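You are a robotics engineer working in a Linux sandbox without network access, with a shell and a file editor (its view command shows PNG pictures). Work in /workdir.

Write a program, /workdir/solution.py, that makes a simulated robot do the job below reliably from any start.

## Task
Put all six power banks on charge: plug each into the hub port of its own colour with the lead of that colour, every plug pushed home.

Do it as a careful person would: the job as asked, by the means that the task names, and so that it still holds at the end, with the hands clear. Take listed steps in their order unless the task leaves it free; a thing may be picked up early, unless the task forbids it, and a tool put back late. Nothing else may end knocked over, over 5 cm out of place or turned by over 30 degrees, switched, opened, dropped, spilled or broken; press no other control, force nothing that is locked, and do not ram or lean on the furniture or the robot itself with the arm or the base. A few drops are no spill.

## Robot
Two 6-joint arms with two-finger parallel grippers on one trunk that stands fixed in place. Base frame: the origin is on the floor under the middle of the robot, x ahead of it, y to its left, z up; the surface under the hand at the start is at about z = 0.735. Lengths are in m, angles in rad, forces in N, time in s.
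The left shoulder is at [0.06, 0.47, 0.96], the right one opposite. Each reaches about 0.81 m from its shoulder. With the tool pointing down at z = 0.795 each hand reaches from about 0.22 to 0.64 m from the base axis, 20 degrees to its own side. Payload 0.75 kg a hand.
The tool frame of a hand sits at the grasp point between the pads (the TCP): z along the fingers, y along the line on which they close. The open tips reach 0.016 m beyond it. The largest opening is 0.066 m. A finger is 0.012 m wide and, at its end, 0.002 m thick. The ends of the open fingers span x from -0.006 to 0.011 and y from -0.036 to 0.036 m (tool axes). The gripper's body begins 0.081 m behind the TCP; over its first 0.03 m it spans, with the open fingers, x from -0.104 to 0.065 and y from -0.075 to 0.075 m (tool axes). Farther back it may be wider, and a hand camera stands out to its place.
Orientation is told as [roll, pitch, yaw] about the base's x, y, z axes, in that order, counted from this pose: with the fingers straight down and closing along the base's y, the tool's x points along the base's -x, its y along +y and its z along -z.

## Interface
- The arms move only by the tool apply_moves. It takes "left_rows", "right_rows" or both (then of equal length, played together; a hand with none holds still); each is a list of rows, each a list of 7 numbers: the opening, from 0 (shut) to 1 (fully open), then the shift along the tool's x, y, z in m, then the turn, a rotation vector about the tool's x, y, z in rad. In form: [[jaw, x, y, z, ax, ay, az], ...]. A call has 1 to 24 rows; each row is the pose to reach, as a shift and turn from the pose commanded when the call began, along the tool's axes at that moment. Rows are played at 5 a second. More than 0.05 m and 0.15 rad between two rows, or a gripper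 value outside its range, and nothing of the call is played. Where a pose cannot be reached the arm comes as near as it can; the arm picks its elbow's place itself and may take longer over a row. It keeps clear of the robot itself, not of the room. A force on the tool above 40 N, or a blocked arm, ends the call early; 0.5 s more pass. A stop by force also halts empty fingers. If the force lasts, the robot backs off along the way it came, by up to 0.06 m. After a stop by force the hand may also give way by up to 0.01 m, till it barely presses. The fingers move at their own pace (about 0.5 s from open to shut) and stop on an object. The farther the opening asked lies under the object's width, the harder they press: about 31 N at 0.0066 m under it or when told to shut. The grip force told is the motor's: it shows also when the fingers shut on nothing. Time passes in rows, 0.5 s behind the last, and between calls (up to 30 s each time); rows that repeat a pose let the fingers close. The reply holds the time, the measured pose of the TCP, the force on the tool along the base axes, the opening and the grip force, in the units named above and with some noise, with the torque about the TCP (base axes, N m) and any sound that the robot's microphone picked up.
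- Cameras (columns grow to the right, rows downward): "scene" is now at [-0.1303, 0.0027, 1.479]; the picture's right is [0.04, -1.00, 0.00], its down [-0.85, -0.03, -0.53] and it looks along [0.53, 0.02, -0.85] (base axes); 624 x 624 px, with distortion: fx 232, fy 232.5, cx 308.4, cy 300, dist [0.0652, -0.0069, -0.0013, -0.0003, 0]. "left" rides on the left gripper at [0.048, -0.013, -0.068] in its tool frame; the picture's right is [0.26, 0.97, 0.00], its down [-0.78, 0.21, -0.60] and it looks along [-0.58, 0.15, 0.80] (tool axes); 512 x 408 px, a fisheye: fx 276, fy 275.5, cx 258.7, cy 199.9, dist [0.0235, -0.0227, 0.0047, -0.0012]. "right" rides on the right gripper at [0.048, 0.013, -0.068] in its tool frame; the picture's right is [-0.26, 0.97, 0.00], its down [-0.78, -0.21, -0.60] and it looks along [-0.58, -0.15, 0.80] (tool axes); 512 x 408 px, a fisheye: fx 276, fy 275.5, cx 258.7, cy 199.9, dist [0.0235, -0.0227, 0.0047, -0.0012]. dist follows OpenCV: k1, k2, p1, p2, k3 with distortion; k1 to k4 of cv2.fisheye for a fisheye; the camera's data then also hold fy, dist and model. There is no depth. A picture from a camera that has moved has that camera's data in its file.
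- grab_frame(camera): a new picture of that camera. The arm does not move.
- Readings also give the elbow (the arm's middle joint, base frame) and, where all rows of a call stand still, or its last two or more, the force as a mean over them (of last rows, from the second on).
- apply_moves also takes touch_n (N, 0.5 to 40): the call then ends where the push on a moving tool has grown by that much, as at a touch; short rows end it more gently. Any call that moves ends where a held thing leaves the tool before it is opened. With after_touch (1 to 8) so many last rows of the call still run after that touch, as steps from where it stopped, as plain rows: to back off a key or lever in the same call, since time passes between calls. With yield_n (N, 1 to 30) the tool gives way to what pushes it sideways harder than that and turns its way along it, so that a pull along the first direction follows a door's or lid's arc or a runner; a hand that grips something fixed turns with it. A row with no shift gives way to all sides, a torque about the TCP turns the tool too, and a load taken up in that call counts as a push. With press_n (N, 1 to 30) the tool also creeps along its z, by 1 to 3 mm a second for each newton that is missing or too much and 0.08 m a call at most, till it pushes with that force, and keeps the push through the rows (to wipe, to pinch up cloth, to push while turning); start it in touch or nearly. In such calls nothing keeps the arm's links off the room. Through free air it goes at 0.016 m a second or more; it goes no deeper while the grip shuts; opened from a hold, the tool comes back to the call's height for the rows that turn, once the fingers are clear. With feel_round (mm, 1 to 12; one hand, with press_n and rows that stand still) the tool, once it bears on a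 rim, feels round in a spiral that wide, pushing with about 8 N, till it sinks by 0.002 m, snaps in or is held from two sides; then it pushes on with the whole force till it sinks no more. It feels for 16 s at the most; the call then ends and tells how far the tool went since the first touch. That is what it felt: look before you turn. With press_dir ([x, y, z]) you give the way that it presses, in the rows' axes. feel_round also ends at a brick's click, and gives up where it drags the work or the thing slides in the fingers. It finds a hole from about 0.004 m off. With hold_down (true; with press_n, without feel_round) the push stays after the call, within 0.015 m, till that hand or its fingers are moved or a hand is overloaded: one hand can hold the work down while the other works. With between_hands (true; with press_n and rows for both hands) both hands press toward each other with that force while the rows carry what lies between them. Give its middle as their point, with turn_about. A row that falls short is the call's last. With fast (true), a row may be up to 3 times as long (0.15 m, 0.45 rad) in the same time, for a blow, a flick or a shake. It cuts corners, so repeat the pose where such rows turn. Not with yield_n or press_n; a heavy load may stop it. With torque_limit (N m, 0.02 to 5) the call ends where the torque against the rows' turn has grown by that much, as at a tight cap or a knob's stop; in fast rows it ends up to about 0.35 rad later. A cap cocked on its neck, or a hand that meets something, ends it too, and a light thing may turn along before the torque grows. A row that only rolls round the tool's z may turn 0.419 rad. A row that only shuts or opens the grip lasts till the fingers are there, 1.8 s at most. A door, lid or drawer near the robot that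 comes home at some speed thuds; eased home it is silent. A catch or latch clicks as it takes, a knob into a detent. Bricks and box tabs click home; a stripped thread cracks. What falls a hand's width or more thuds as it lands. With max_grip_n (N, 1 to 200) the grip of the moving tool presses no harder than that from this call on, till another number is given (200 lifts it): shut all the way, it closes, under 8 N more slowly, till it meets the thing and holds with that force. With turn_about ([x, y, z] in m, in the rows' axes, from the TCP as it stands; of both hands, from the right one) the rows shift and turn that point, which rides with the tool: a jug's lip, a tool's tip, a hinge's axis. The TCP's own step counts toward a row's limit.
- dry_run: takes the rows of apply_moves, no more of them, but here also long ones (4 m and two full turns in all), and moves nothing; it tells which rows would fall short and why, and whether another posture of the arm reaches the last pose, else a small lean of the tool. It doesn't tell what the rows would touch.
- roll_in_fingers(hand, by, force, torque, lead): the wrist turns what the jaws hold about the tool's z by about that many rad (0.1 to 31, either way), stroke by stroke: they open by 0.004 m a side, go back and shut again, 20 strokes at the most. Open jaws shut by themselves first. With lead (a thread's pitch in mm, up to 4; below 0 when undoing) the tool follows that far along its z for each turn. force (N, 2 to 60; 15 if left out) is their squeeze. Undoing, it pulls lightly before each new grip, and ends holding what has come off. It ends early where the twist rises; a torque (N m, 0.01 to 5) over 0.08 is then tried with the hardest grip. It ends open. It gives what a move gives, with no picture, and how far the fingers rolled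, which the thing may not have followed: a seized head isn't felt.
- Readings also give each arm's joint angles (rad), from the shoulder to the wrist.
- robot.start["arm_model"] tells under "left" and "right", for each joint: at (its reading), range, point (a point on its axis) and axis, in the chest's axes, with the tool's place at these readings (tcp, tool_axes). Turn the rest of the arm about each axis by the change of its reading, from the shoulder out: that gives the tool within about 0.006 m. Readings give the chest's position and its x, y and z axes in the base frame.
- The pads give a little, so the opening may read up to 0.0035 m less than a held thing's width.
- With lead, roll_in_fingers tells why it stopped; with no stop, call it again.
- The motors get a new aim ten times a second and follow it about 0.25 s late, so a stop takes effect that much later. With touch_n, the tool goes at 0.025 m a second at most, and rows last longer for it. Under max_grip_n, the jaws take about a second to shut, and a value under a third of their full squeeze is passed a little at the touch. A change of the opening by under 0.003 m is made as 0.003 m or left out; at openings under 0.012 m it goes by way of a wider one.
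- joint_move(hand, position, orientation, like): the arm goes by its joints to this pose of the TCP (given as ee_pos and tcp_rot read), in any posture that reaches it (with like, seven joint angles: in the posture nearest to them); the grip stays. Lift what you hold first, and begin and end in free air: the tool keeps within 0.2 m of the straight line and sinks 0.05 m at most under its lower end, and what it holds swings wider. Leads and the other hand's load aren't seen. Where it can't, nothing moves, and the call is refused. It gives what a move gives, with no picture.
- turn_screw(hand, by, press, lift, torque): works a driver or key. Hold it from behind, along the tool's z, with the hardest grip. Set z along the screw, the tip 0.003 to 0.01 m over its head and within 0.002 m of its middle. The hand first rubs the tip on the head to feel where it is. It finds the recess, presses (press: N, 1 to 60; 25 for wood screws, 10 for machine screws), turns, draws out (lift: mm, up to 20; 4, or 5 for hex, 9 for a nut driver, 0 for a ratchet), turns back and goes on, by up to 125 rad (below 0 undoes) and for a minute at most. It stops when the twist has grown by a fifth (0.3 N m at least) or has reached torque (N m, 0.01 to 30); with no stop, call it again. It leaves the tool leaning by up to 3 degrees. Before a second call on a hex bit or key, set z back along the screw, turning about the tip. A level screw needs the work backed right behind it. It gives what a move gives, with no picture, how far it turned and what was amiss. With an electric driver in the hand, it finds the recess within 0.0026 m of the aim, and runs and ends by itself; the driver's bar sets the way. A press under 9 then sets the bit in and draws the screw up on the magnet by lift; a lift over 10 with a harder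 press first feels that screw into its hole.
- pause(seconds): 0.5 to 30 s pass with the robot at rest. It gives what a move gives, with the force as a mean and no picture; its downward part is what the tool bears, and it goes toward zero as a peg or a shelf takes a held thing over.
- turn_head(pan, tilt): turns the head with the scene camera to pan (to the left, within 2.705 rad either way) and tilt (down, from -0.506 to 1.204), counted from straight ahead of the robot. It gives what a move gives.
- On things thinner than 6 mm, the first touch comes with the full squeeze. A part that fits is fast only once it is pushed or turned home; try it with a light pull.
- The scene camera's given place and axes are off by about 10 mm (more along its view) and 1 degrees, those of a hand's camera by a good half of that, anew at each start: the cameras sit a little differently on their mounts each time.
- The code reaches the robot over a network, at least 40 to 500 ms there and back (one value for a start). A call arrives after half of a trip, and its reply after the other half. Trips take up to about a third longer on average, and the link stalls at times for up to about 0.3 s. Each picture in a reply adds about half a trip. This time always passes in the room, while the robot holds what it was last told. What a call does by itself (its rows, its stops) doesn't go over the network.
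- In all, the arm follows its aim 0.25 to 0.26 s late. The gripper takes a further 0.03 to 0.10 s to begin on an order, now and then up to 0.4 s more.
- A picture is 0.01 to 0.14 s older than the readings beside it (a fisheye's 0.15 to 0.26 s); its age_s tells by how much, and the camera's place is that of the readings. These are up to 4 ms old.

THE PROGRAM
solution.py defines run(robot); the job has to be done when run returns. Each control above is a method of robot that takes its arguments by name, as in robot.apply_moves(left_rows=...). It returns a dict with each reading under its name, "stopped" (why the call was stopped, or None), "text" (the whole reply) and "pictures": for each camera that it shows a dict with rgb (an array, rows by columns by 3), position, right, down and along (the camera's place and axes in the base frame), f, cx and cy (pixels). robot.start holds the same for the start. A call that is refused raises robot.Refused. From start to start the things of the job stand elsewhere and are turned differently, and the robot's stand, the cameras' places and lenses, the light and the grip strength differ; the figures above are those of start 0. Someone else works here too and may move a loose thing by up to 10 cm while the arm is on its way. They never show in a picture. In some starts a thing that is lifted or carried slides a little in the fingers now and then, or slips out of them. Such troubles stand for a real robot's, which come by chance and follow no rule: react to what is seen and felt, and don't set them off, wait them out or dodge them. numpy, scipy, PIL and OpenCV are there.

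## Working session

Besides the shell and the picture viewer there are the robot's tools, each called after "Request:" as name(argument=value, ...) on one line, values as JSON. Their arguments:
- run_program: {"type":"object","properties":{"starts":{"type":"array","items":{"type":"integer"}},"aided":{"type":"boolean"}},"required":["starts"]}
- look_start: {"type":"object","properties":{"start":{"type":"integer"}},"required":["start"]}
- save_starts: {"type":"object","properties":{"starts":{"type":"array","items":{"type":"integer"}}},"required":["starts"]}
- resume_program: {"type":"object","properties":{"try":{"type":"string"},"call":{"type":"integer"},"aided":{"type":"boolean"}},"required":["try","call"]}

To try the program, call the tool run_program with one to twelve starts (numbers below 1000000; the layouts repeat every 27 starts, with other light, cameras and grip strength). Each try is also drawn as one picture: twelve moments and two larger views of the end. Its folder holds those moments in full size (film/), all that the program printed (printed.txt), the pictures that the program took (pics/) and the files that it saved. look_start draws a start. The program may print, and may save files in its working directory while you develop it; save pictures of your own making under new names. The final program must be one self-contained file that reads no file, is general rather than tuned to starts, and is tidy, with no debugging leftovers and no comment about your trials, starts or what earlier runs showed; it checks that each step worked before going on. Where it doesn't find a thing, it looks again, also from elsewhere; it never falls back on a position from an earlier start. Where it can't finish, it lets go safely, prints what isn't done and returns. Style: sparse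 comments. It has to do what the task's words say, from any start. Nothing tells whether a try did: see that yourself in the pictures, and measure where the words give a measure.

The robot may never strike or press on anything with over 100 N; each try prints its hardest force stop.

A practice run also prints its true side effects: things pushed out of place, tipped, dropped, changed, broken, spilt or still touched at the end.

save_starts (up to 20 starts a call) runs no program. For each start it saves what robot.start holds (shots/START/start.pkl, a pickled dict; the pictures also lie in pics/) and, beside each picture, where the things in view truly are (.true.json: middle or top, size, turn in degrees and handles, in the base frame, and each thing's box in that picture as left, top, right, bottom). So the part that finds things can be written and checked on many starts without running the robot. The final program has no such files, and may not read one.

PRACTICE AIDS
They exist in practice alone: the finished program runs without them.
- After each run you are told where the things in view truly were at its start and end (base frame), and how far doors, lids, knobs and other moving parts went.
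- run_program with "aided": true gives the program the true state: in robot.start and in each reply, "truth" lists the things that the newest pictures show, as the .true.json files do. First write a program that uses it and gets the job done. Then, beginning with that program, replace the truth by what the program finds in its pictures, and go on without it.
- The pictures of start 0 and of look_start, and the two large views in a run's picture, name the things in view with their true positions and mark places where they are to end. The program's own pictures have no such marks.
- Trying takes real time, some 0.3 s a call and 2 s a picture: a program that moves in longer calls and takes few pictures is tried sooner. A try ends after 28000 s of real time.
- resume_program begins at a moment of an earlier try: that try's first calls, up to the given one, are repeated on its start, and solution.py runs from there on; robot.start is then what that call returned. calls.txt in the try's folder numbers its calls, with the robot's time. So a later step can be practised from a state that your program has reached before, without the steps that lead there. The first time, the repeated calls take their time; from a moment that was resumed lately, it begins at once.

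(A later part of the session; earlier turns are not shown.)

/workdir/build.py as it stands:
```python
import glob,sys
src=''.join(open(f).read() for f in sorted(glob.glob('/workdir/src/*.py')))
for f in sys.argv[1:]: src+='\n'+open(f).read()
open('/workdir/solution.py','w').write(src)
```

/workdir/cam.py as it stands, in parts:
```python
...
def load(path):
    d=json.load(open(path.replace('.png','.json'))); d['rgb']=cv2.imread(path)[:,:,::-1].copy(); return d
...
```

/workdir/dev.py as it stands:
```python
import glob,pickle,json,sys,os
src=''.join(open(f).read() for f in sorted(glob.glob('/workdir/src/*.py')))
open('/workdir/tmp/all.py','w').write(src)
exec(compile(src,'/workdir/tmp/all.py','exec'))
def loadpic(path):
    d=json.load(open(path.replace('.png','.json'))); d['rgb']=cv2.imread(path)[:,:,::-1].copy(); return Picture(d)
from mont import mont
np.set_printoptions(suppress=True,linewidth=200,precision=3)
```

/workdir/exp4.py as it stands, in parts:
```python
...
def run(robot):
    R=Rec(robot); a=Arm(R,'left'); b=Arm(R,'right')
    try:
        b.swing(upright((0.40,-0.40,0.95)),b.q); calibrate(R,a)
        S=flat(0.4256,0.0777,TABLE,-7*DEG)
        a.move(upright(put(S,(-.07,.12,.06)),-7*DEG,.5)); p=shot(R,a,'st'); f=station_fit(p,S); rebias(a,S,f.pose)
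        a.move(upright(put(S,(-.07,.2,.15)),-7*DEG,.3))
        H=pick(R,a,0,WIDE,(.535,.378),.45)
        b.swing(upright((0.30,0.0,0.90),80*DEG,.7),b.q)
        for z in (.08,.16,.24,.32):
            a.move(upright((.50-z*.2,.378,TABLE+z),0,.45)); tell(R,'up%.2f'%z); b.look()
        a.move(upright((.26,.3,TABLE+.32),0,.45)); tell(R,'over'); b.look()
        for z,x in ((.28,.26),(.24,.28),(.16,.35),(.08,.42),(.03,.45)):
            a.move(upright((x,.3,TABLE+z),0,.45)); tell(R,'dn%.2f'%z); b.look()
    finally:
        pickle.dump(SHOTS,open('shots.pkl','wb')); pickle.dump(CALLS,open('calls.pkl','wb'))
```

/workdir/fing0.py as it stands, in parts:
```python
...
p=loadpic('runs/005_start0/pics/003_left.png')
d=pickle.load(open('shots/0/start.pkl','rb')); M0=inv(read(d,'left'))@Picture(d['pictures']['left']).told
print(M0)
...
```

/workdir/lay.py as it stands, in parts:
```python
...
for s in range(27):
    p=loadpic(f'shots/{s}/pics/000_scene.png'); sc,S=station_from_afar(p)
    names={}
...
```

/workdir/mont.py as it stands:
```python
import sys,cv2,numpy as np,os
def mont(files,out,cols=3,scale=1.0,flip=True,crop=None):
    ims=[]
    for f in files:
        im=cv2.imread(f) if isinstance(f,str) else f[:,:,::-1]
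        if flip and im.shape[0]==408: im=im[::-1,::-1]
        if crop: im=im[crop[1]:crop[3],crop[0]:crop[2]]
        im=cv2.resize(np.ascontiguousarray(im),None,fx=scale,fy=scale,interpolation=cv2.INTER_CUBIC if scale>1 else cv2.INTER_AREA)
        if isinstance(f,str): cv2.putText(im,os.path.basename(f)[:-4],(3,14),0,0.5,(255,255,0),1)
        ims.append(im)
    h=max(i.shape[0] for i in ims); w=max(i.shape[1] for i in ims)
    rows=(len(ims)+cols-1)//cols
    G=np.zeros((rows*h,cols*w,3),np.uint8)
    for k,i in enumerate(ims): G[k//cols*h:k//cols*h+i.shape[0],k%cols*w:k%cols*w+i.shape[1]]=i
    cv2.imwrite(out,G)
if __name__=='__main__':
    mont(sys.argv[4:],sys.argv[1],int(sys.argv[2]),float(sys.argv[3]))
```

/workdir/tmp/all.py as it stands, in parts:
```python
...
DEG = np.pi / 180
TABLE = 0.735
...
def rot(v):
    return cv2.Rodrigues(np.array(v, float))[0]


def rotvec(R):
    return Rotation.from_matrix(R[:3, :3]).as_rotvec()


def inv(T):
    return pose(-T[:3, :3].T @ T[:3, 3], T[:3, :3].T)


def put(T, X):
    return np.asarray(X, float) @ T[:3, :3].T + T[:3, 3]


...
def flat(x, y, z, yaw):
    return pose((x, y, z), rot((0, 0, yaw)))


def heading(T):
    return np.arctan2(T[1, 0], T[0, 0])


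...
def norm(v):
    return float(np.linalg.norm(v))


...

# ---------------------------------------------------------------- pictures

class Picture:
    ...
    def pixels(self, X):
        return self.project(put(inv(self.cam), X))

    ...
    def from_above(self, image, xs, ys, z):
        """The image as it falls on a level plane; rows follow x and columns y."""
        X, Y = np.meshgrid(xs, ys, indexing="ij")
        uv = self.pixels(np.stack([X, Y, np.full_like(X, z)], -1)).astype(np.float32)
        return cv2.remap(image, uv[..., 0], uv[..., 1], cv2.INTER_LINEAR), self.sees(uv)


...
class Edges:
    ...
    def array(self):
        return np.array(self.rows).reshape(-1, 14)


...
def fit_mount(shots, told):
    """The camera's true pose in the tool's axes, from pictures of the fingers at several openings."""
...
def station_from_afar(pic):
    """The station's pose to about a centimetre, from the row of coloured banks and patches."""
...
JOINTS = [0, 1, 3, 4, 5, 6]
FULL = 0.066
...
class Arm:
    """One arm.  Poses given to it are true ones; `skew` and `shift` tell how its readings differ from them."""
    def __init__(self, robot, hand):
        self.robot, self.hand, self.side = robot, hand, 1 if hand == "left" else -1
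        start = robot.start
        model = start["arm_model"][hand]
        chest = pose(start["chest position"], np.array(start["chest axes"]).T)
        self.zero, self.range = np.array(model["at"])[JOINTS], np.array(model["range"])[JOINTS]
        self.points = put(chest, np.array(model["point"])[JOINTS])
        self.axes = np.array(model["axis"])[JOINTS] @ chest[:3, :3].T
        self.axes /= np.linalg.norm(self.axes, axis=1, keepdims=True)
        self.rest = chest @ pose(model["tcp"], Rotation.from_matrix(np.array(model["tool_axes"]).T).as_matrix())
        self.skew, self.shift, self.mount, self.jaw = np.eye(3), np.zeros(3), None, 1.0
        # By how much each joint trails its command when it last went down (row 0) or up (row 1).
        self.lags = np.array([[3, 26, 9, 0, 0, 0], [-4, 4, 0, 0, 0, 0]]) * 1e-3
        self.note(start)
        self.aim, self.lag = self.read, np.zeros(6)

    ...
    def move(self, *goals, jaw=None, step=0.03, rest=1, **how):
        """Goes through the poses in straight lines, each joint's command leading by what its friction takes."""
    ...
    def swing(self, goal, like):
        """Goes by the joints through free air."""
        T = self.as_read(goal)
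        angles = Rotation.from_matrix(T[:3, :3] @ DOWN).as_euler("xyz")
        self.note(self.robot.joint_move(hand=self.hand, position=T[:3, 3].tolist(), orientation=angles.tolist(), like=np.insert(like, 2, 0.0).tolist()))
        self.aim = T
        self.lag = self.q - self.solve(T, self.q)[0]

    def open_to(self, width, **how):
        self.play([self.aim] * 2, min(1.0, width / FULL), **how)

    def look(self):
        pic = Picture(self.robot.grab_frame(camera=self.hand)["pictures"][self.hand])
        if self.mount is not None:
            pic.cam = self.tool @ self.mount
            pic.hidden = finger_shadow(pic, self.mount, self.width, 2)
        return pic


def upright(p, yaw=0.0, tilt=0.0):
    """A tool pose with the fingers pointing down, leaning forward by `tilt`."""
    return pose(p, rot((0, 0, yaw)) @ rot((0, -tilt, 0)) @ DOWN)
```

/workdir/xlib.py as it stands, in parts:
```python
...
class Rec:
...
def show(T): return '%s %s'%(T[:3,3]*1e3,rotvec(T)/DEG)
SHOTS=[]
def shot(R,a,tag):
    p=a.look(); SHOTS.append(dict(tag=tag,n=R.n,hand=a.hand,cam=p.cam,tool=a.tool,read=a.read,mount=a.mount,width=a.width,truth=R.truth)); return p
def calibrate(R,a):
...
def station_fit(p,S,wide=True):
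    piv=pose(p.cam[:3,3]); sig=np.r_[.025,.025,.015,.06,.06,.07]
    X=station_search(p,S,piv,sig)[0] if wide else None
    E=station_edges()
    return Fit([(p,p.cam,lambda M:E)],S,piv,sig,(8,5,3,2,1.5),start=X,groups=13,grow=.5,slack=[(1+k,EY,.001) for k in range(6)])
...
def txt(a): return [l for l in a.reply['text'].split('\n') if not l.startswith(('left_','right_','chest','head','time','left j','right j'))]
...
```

Request:
run_program(starts=[0], aided=true)

```text
start 0: the program ran to its end; ended at 45 s after 55 calls; force stops 0; side effects: lead red a is still touched; picture: runs/019_start0/film.png
truly, at the start (base frame, m): short red lead middle [0.46, 0.337, 0.737]; wide red plug middle [0.535, 0.378, 0.739], turned -75.0 degrees; narrow red plug middle [0.546, 0.34, 0.739], turned -75.0 degrees; short yellow lead middle [0.275, 0.21, 0.737]; wide yellow plug middle [0.348, 0.255, 0.739], turned -71.0 degrees; narrow yellow plug middle [0.361, 0.217, 0.739], turned -71.0 degrees; short green lead middle [0.428, 0.53, 0.737]; wide green plug middle [0.512, 0.513, 0.739], turned -115.0 degrees; narrow green plug middle [0.495, 0.477, 0.739], turned -115.0 degrees; short blue lead middle [0.455, -0.352, 0.738]; wide blue plug middle [0.515, -0.29, 0.74], turned -57.0 degrees; narrow blue plug middle [0.536, -0.324, 0.739], turned -59.0 degrees; short pink lead middle [0.508, -0.287, 0.737]; wide pink plug middle [0.591, -0.269, 0.739], turned -92.0 degrees; narrow pink plug middle [0.591, -0.309, 0.739], turned -91.0 degrees; short white lead middle [0.353, -0.184, 0.737]
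truly, at the end (base frame, m): short red lead middle [0.313, 0.308, 0.736]; wide red plug middle [0.46, 0.303, 0.754], turned -90.0 degrees; narrow red plug middle [0.216, 0.302, 0.657], turned 147.0 degrees; short yellow lead middle [0.275, 0.21, 0.737]; wide yellow plug middle [0.348, 0.255, 0.739], turned -71.0 degrees; narrow yellow plug middle [0.361, 0.217, 0.739], turned -71.0 degrees; short green lead middle [0.428, 0.53, 0.737]; wide green plug middle [0.512, 0.513, 0.739], turned -115.0 degrees; narrow green plug middle [0.495, 0.477, 0.739], turned -115.0 degrees; short blue lead middle [0.455, -0.352, 0.738]; wide blue plug middle [0.515, -0.29, 0.74], turned -57.0 degrees; short pink lead middle [0.508, -0.287, 0.737]; short white lead middle [0.353, -0.184, 0.737]; wide white plug middle [0.438, -0.177, 0.739], turned -99.0 degrees; narrow white plug middle [0.432, -0.217, 0.739], turned -99.0 degrees; red power bank middle [0.54, 0.191, 0.809], turned -97.0 degrees
mount left [ 46.8  -8.5 -68.9] [-31.7 -23.9  72.5] 0.9811320754716981
bias [ 0.  -3.2 -1.1] [ 4.3 -1.6 -5.9]
far score 1.00 share 0.99 [556.3 382.4 738. ] [-0.1 -1.1 15.8] spread [ 1.3  0.2  2.3 28.  29.   6. ]
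mid score 1.00 share 1.00 [550.9 383.  738.5] [-0.  -0.7 16. ] spread [ 1.   0.2  1.  19.3 15.2  4.7]
near score 0.99 share 0.94 [550. 383. 739.] [-0.  -0.6 16.2] spread [ 1.   0.1  0.8 18.8 12.3  4.6]
down [ 0.4  0.9 -0.9] [-0.3  0.2  0.4] [-14.1   4.6  15.5]
open 0.9710144927536232 [-19.1  -0.7  24.3] [  -0.6 -155.5   -1.9]
width 0.0148 31.4
shut 0.4594594594594595 [-19.8   1.6  26.1] [  -2.3 -154.3    0.1]
up0.08 27 [('wide r', [0.493, 0.378, 0.801], 0.0, 94, [0.795, 0.806]), ('narrow', [0.545, 0.341, 0.739], 11.0, 90, [0.735, 0.743])]
up0.16 30 [('wide r', [0.476, 0.379, 0.884], 1.0, 94, [0.878, 0.89]), ('narrow', [0.532, 0.338, 0.743], 262.0, 82, [0.734, 0.751])]
up0.24 33 [('wide r', [0.46, 0.379, 0.962], 1.0, 94, [0.957, 0.968]), ('narrow', [0.483, 0.344, 0.75], 225.0, 50, [0.732, 0.768])]
up0.32 36 [('wide r', [0.446, 0.381, 1.047], 2.0, 94, [1.041, 1.053]), ('narrow', [0.326, 0.392, 0.796], 189.0, 13, [0.776, 0.816])]
over 39 [('wide r', [0.274, 0.304, 1.049], 2.0, 96, [1.042, 1.055]), ('narrow', [0.186, 0.275, 0.79], 197.0, 7, [0.77, 0.81])]
dn0.28 42 [('wide r', [0.273, 0.305, 1.003], 2.0, 95, [0.997, 1.009]), ('narrow', [0.227, 0.309, 0.738], 197.0, 6, [0.719, 0.758])]
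dn0.24 45 [('wide r', [0.293, 0.305, 0.963], 2.0, 95, [0.957, 0.969]), ('narrow', [0.224, 0.301, 0.7], 195.0, 1, [0.681, 0.719])]
dn0.16 48 [('wide r', [0.362, 0.302, 0.884], 1.0, 95, [0.878, 0.89]), ('narrow', [0.243, 0.297, 0.641], 222.0, 2, [0.622, 0.66])]
dn0.08 51 [('wide r', [0.431, 0.301, 0.803], 0.0, 94, [0.797, 0.808]), ('narrow', [0.229, 0.302, 0.637], 242.0, 3, [0.617, 0.657])]
dn0.03 54 [('wide r', [0.46, 0.303, 0.754], 0.0, 94, [0.748, 0.759]), ('narrow', [0.217, 0.302, 0.657], 237.0, 11, [0.637, 0.677])]
```

```bash
cd /workdir; python3 - <<'EOF'
import glob,cv2
from mont import mont
f=sorted(glob.glob('runs/019_start0/pics/*scene.png'))[1:]
mont(f[:10],'tmp/m.png',5,1.2,crop=(110,120,360,400))
f=sorted(glob.glob('runs/019_start0/pics/*right.png'))[1:]
mont(f[:10],'tmp/m2.png',5,.586)
a=cv2.imread('tmp/m.png');b=cv2.imread('tmp/m2.png')
import numpy as np
w=min(a.shape[1],b.shape[1]); cv2.imwrite('tmp/m.png',np.vstack([a[:,:w],b[:,:w]]))
EOF
```

```text
(no output)
```

View /workdir/tmp/m.png

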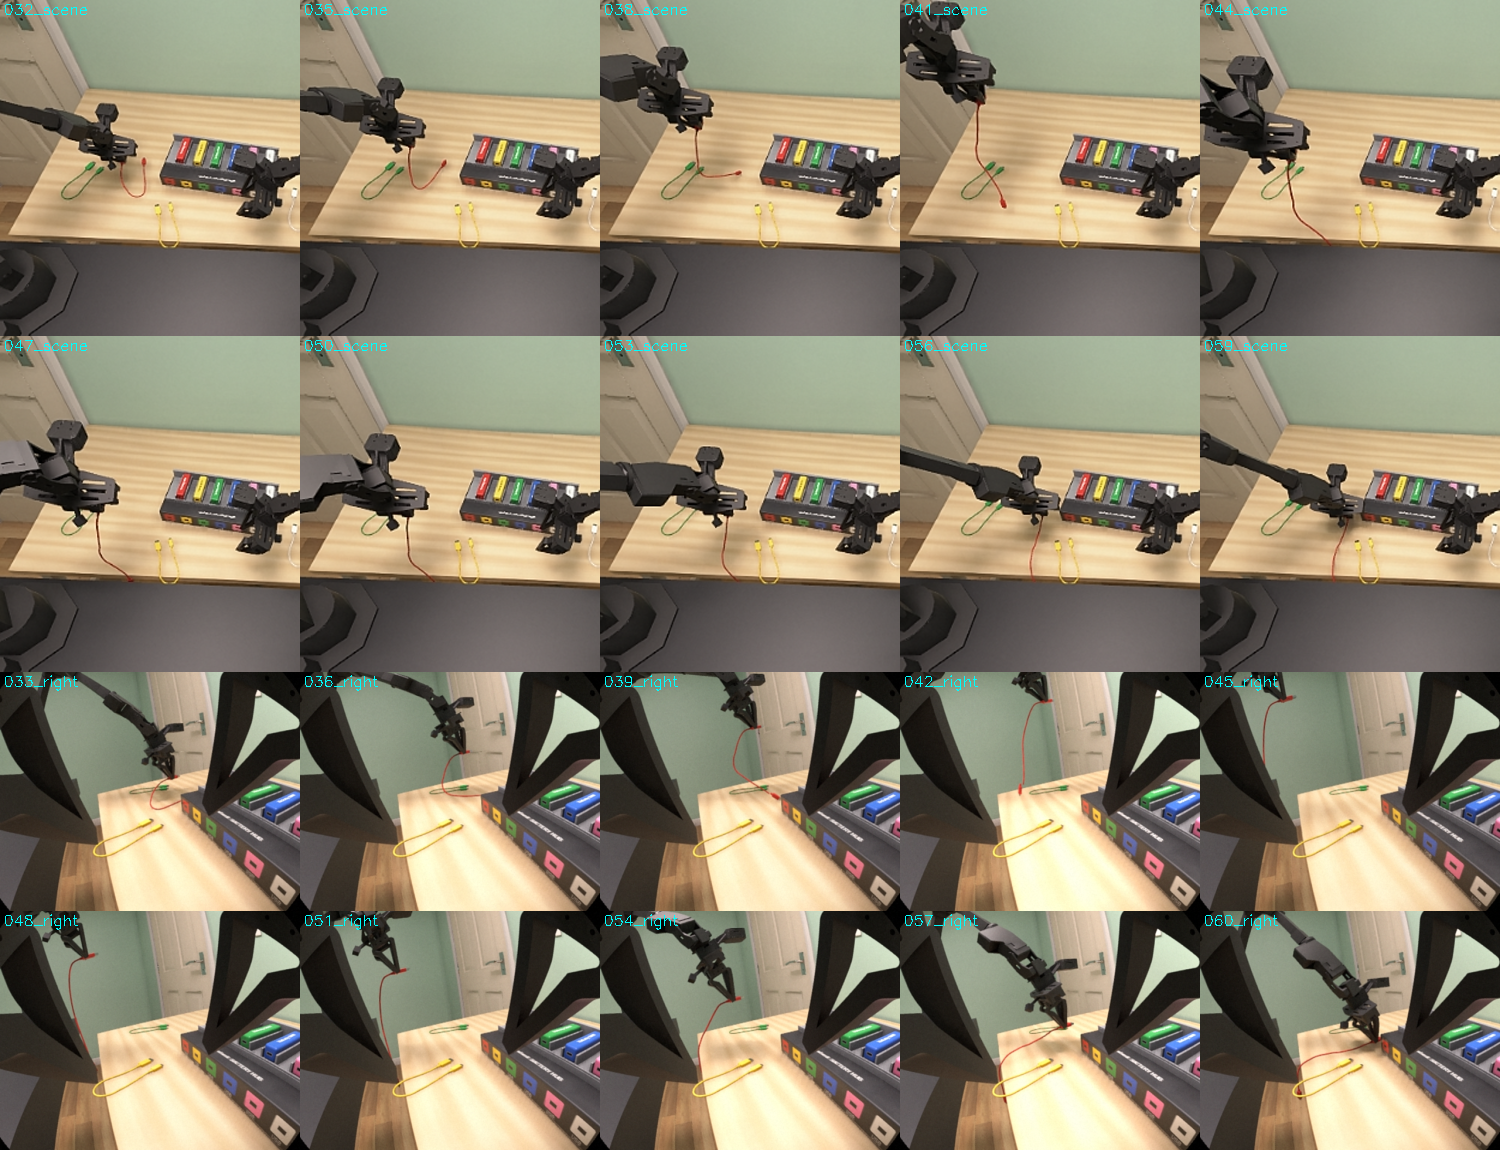

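```bash
cd /workdir; cat > edge0.py <<'EOF'
from dev import *
st=pickle.load(open('shots/0/start.pkl','rb'))
m=st['arm_model']['left']
print(np.array(m['range'])[JOINTS].T); print(np.array(m['at'])[JOINTS]); print(np.array(m['point'])[JOINTS]); print(m['tcp'])
ims=[]
xs=np.arange(0.05,0.85,.005); ys=np.arange(-.85,.85,.005)
for s in range(27):
    p=loadpic(f'shots/{s}/pics/000_scene.png')
    im,_=p.from_above(p.rgb,xs,ys,TABLE); im=np.ascontiguousarray(im[::-1,::-1].astype(np.uint8))
    for x in (.2,.3): cv2.line(im,(0,int((.85-x)/.005)),(20,int((.85-x)/.005)),(255,0,0),1)
    cv2.putText(im,str(s),(3,14),0,.5,(255,0,0),1); ims.append(im)
mont(ims,'tmp/m.png',4,1.1)
EOF
python3 edge0.py
```

```text
[[-3.054 -1.815  0.035 -3.054 -1.833 -3.054]
 [ 3.054  1.222  3.107  3.054  2.199  3.054]]
[0.458 0.061 1.393 0.001 1.704 0.457]
[[ 0.06   0.47  -0.048]
 [ 0.06   0.47   0.   ]
 [ 0.13   0.436  0.296]
 [ 0.308  0.348  0.319]
 [ 0.397  0.304  0.331]
 [ 0.395  0.304  0.226]]
[0.394, 0.3052, 0.1313]
```

View /workdir/tmp/m.png

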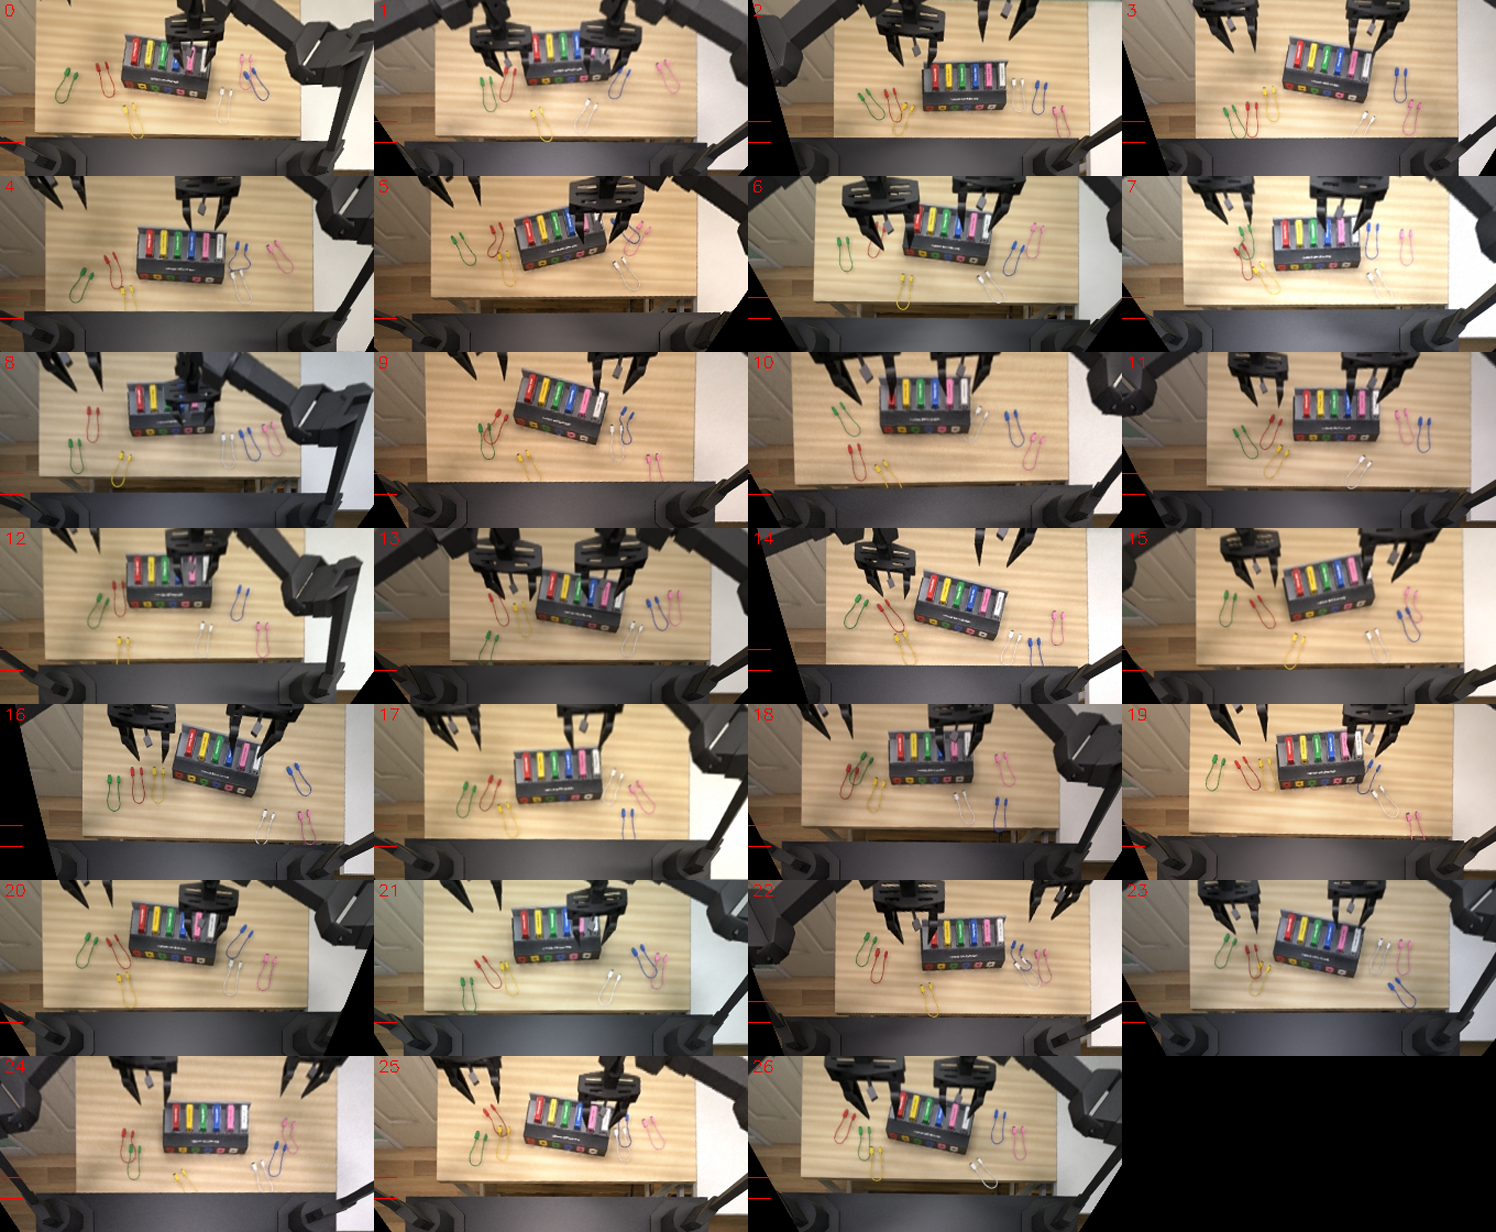

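```bash
cd /workdir; cat > plat.py <<'EOF'
from dev import *
p=loadpic('runs/019_start0/pics/045_right.png'); s=loadpic('runs/019_start0/pics/044_scene.png')
print(p.cam[:3,3])
ims=[]
im=p.rgb.astype(np.uint8).copy()
# scene ray through the platform's front edge
xs=np.arange(0.1,0.35,.001); ys=np.arange(-.05,.2,.005)
top,_=s.from_above(s.rgb,xs,ys,TABLE); prof=top.mean((1,2)); print([(round(x,3),int(v)) for x,v in zip(xs[90:160:4],prof[90:160:4])])
xe=.213
for z,c in ((.735,(255,0,0)),(.785,(0,255,0)),(.835,(0,0,255)),(.885,(255,255,0))):
    x=s.cam[0,3]+(xe-s.cam[0,3])*(s.cam[2,3]-z)/(s.cam[2,3]-TABLE); print(z,x)
    for y in np.arange(-.1,.7,.02):
        uv=p.pixels(np.array([x,y,z])); cv2.circle(im,tuple(np.rint(uv).astype(int).tolist()),1,c,-1)
for y in np.arange(-.1,.7,.02):
    uv=p.pixels(np.array([.237,y,TABLE])); cv2.circle(im,tuple(np.rint(uv).astype(int).tolist()),1,(255,0,255),-1)
mont([im],'tmp/m.png',1,2)
EOF
python3 plat.py
```

```text
[ 0.27  -0.081  0.915]
[(np.float64(0.19), 95), (np.float64(0.194), 94), (np.float64(0.198), 94), (np.float64(0.202), 93), (np.float64(0.206), 93), (np.float64(0.21), 93), (np.float64(0.214), 88), (np.float64(0.218), 60), (np.float64(0.222), 50), (np.float64(0.226), 75), (np.float64(0.23), 90), (np.float64(0.234), 94), (np.float64(0.238), 165), (np.float64(0.242), 204), (np.float64(0.246), 206), (np.float64(0.25), 206), (np.float64(0.254), 207), (np.float64(0.258), 206)]
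0.735 0.21299999999999994
0.785 0.1899287634408602
0.835 0.16685752688172042
0.885 0.14378629032258064
```

View /workdir/tmp/m.png

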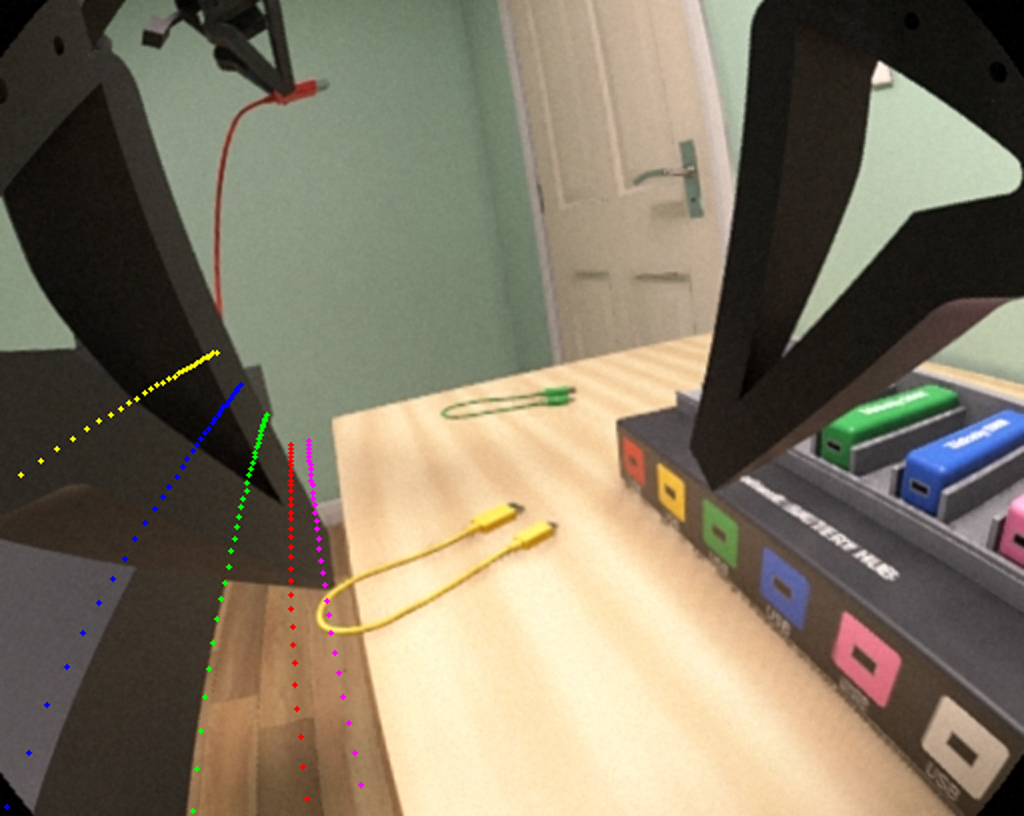

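```bash
cd /workdir; cat > exp5.py <<'EOF'
def run(robot):
    R=Rec(robot); arms=[Arm(R,'left'),Arm(R,'right')]
    try:
        for a in arms: a.swing(upright((0.40,0.40*a.side,0.95)),a.q)
        for a in arms:
            shots=[]
            for w in (0.036,FULL):
                a.open_to(w); shots.append((a.look(),a.width))
            f=fit_mount(shots,inv(a.read)@shots[0][0].told); a.mount=inv(f.pose)
        for a in arms: a.move(upright((0.36,0.5*a.side,1.05)))
        sc=Picture(R.grab_frame(camera='scene')['pictures']['scene']); score,S=station_from_afar(sc); print('afar %.2f'%score,show(S))
        obs=[]
        for a in arms:
            a.move(upright(put(S,(-.03,.15*a.side,.13)),heading(S),.5)); p=shot(R,a,'st'); f=station_fit(p,S); obs.append((a.read,inv(f.pose)@a.tool))
            print(a.hand,'%.2f %d'%(f.share,f.count),show(f.pose))
            a.move(upright((0.40,0.40*a.side,0.95)))
        A=np.array([o[0][:2,3] for o in obs]); B=np.array([o[1][:2,3] for o in obs]); da,db=A[0]-A[1],B[0]-B[1]
        yaw=np.arctan2(da[1],da[0])-np.arctan2(db[1],db[0]); S=flat(*(A.mean(0)-rot((0,0,yaw))[:2,:2]@B.mean(0)),TABLE,yaw); print('S',show(S),norm(da)-norm(db))
        for a,(read,rel) in zip(arms,obs):
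            T=S@rel; a.skew=T[:3,:3]@read[:3,:3].T; a.shift=T[:3,3]-read[:3,3]; print('bias',a.shift*1e3,rotvec(a.skew)/DEG)
        for a in arms:
            for x,y in ((.34,.2),(.48,.28),(.6,.32),(.6,.44),(.47,.42),(.34,.40)):
                ok=a.move(upright((x,S[1,3]+y*a.side,TABLE+.17),0,0.0)); shot(R,a,'sv')
                if not ok: print(a.hand,x,y,txt(a))
        SHOTS.append(dict(tag='S',S=S))
    finally:
        pickle.dump(SHOTS,open('shots.pkl','wb'))
EOF
sed -i 's/p=a.look(); SHOTS.append(dict(/p=a.look(); SHOTS.append(dict(rgb=p.rgb.astype(np.uint8),lens=(p.f,p.c,p.k),/' xlib.py; python3 build.py xlib.py exp5.py
```

```text
(no output)
```

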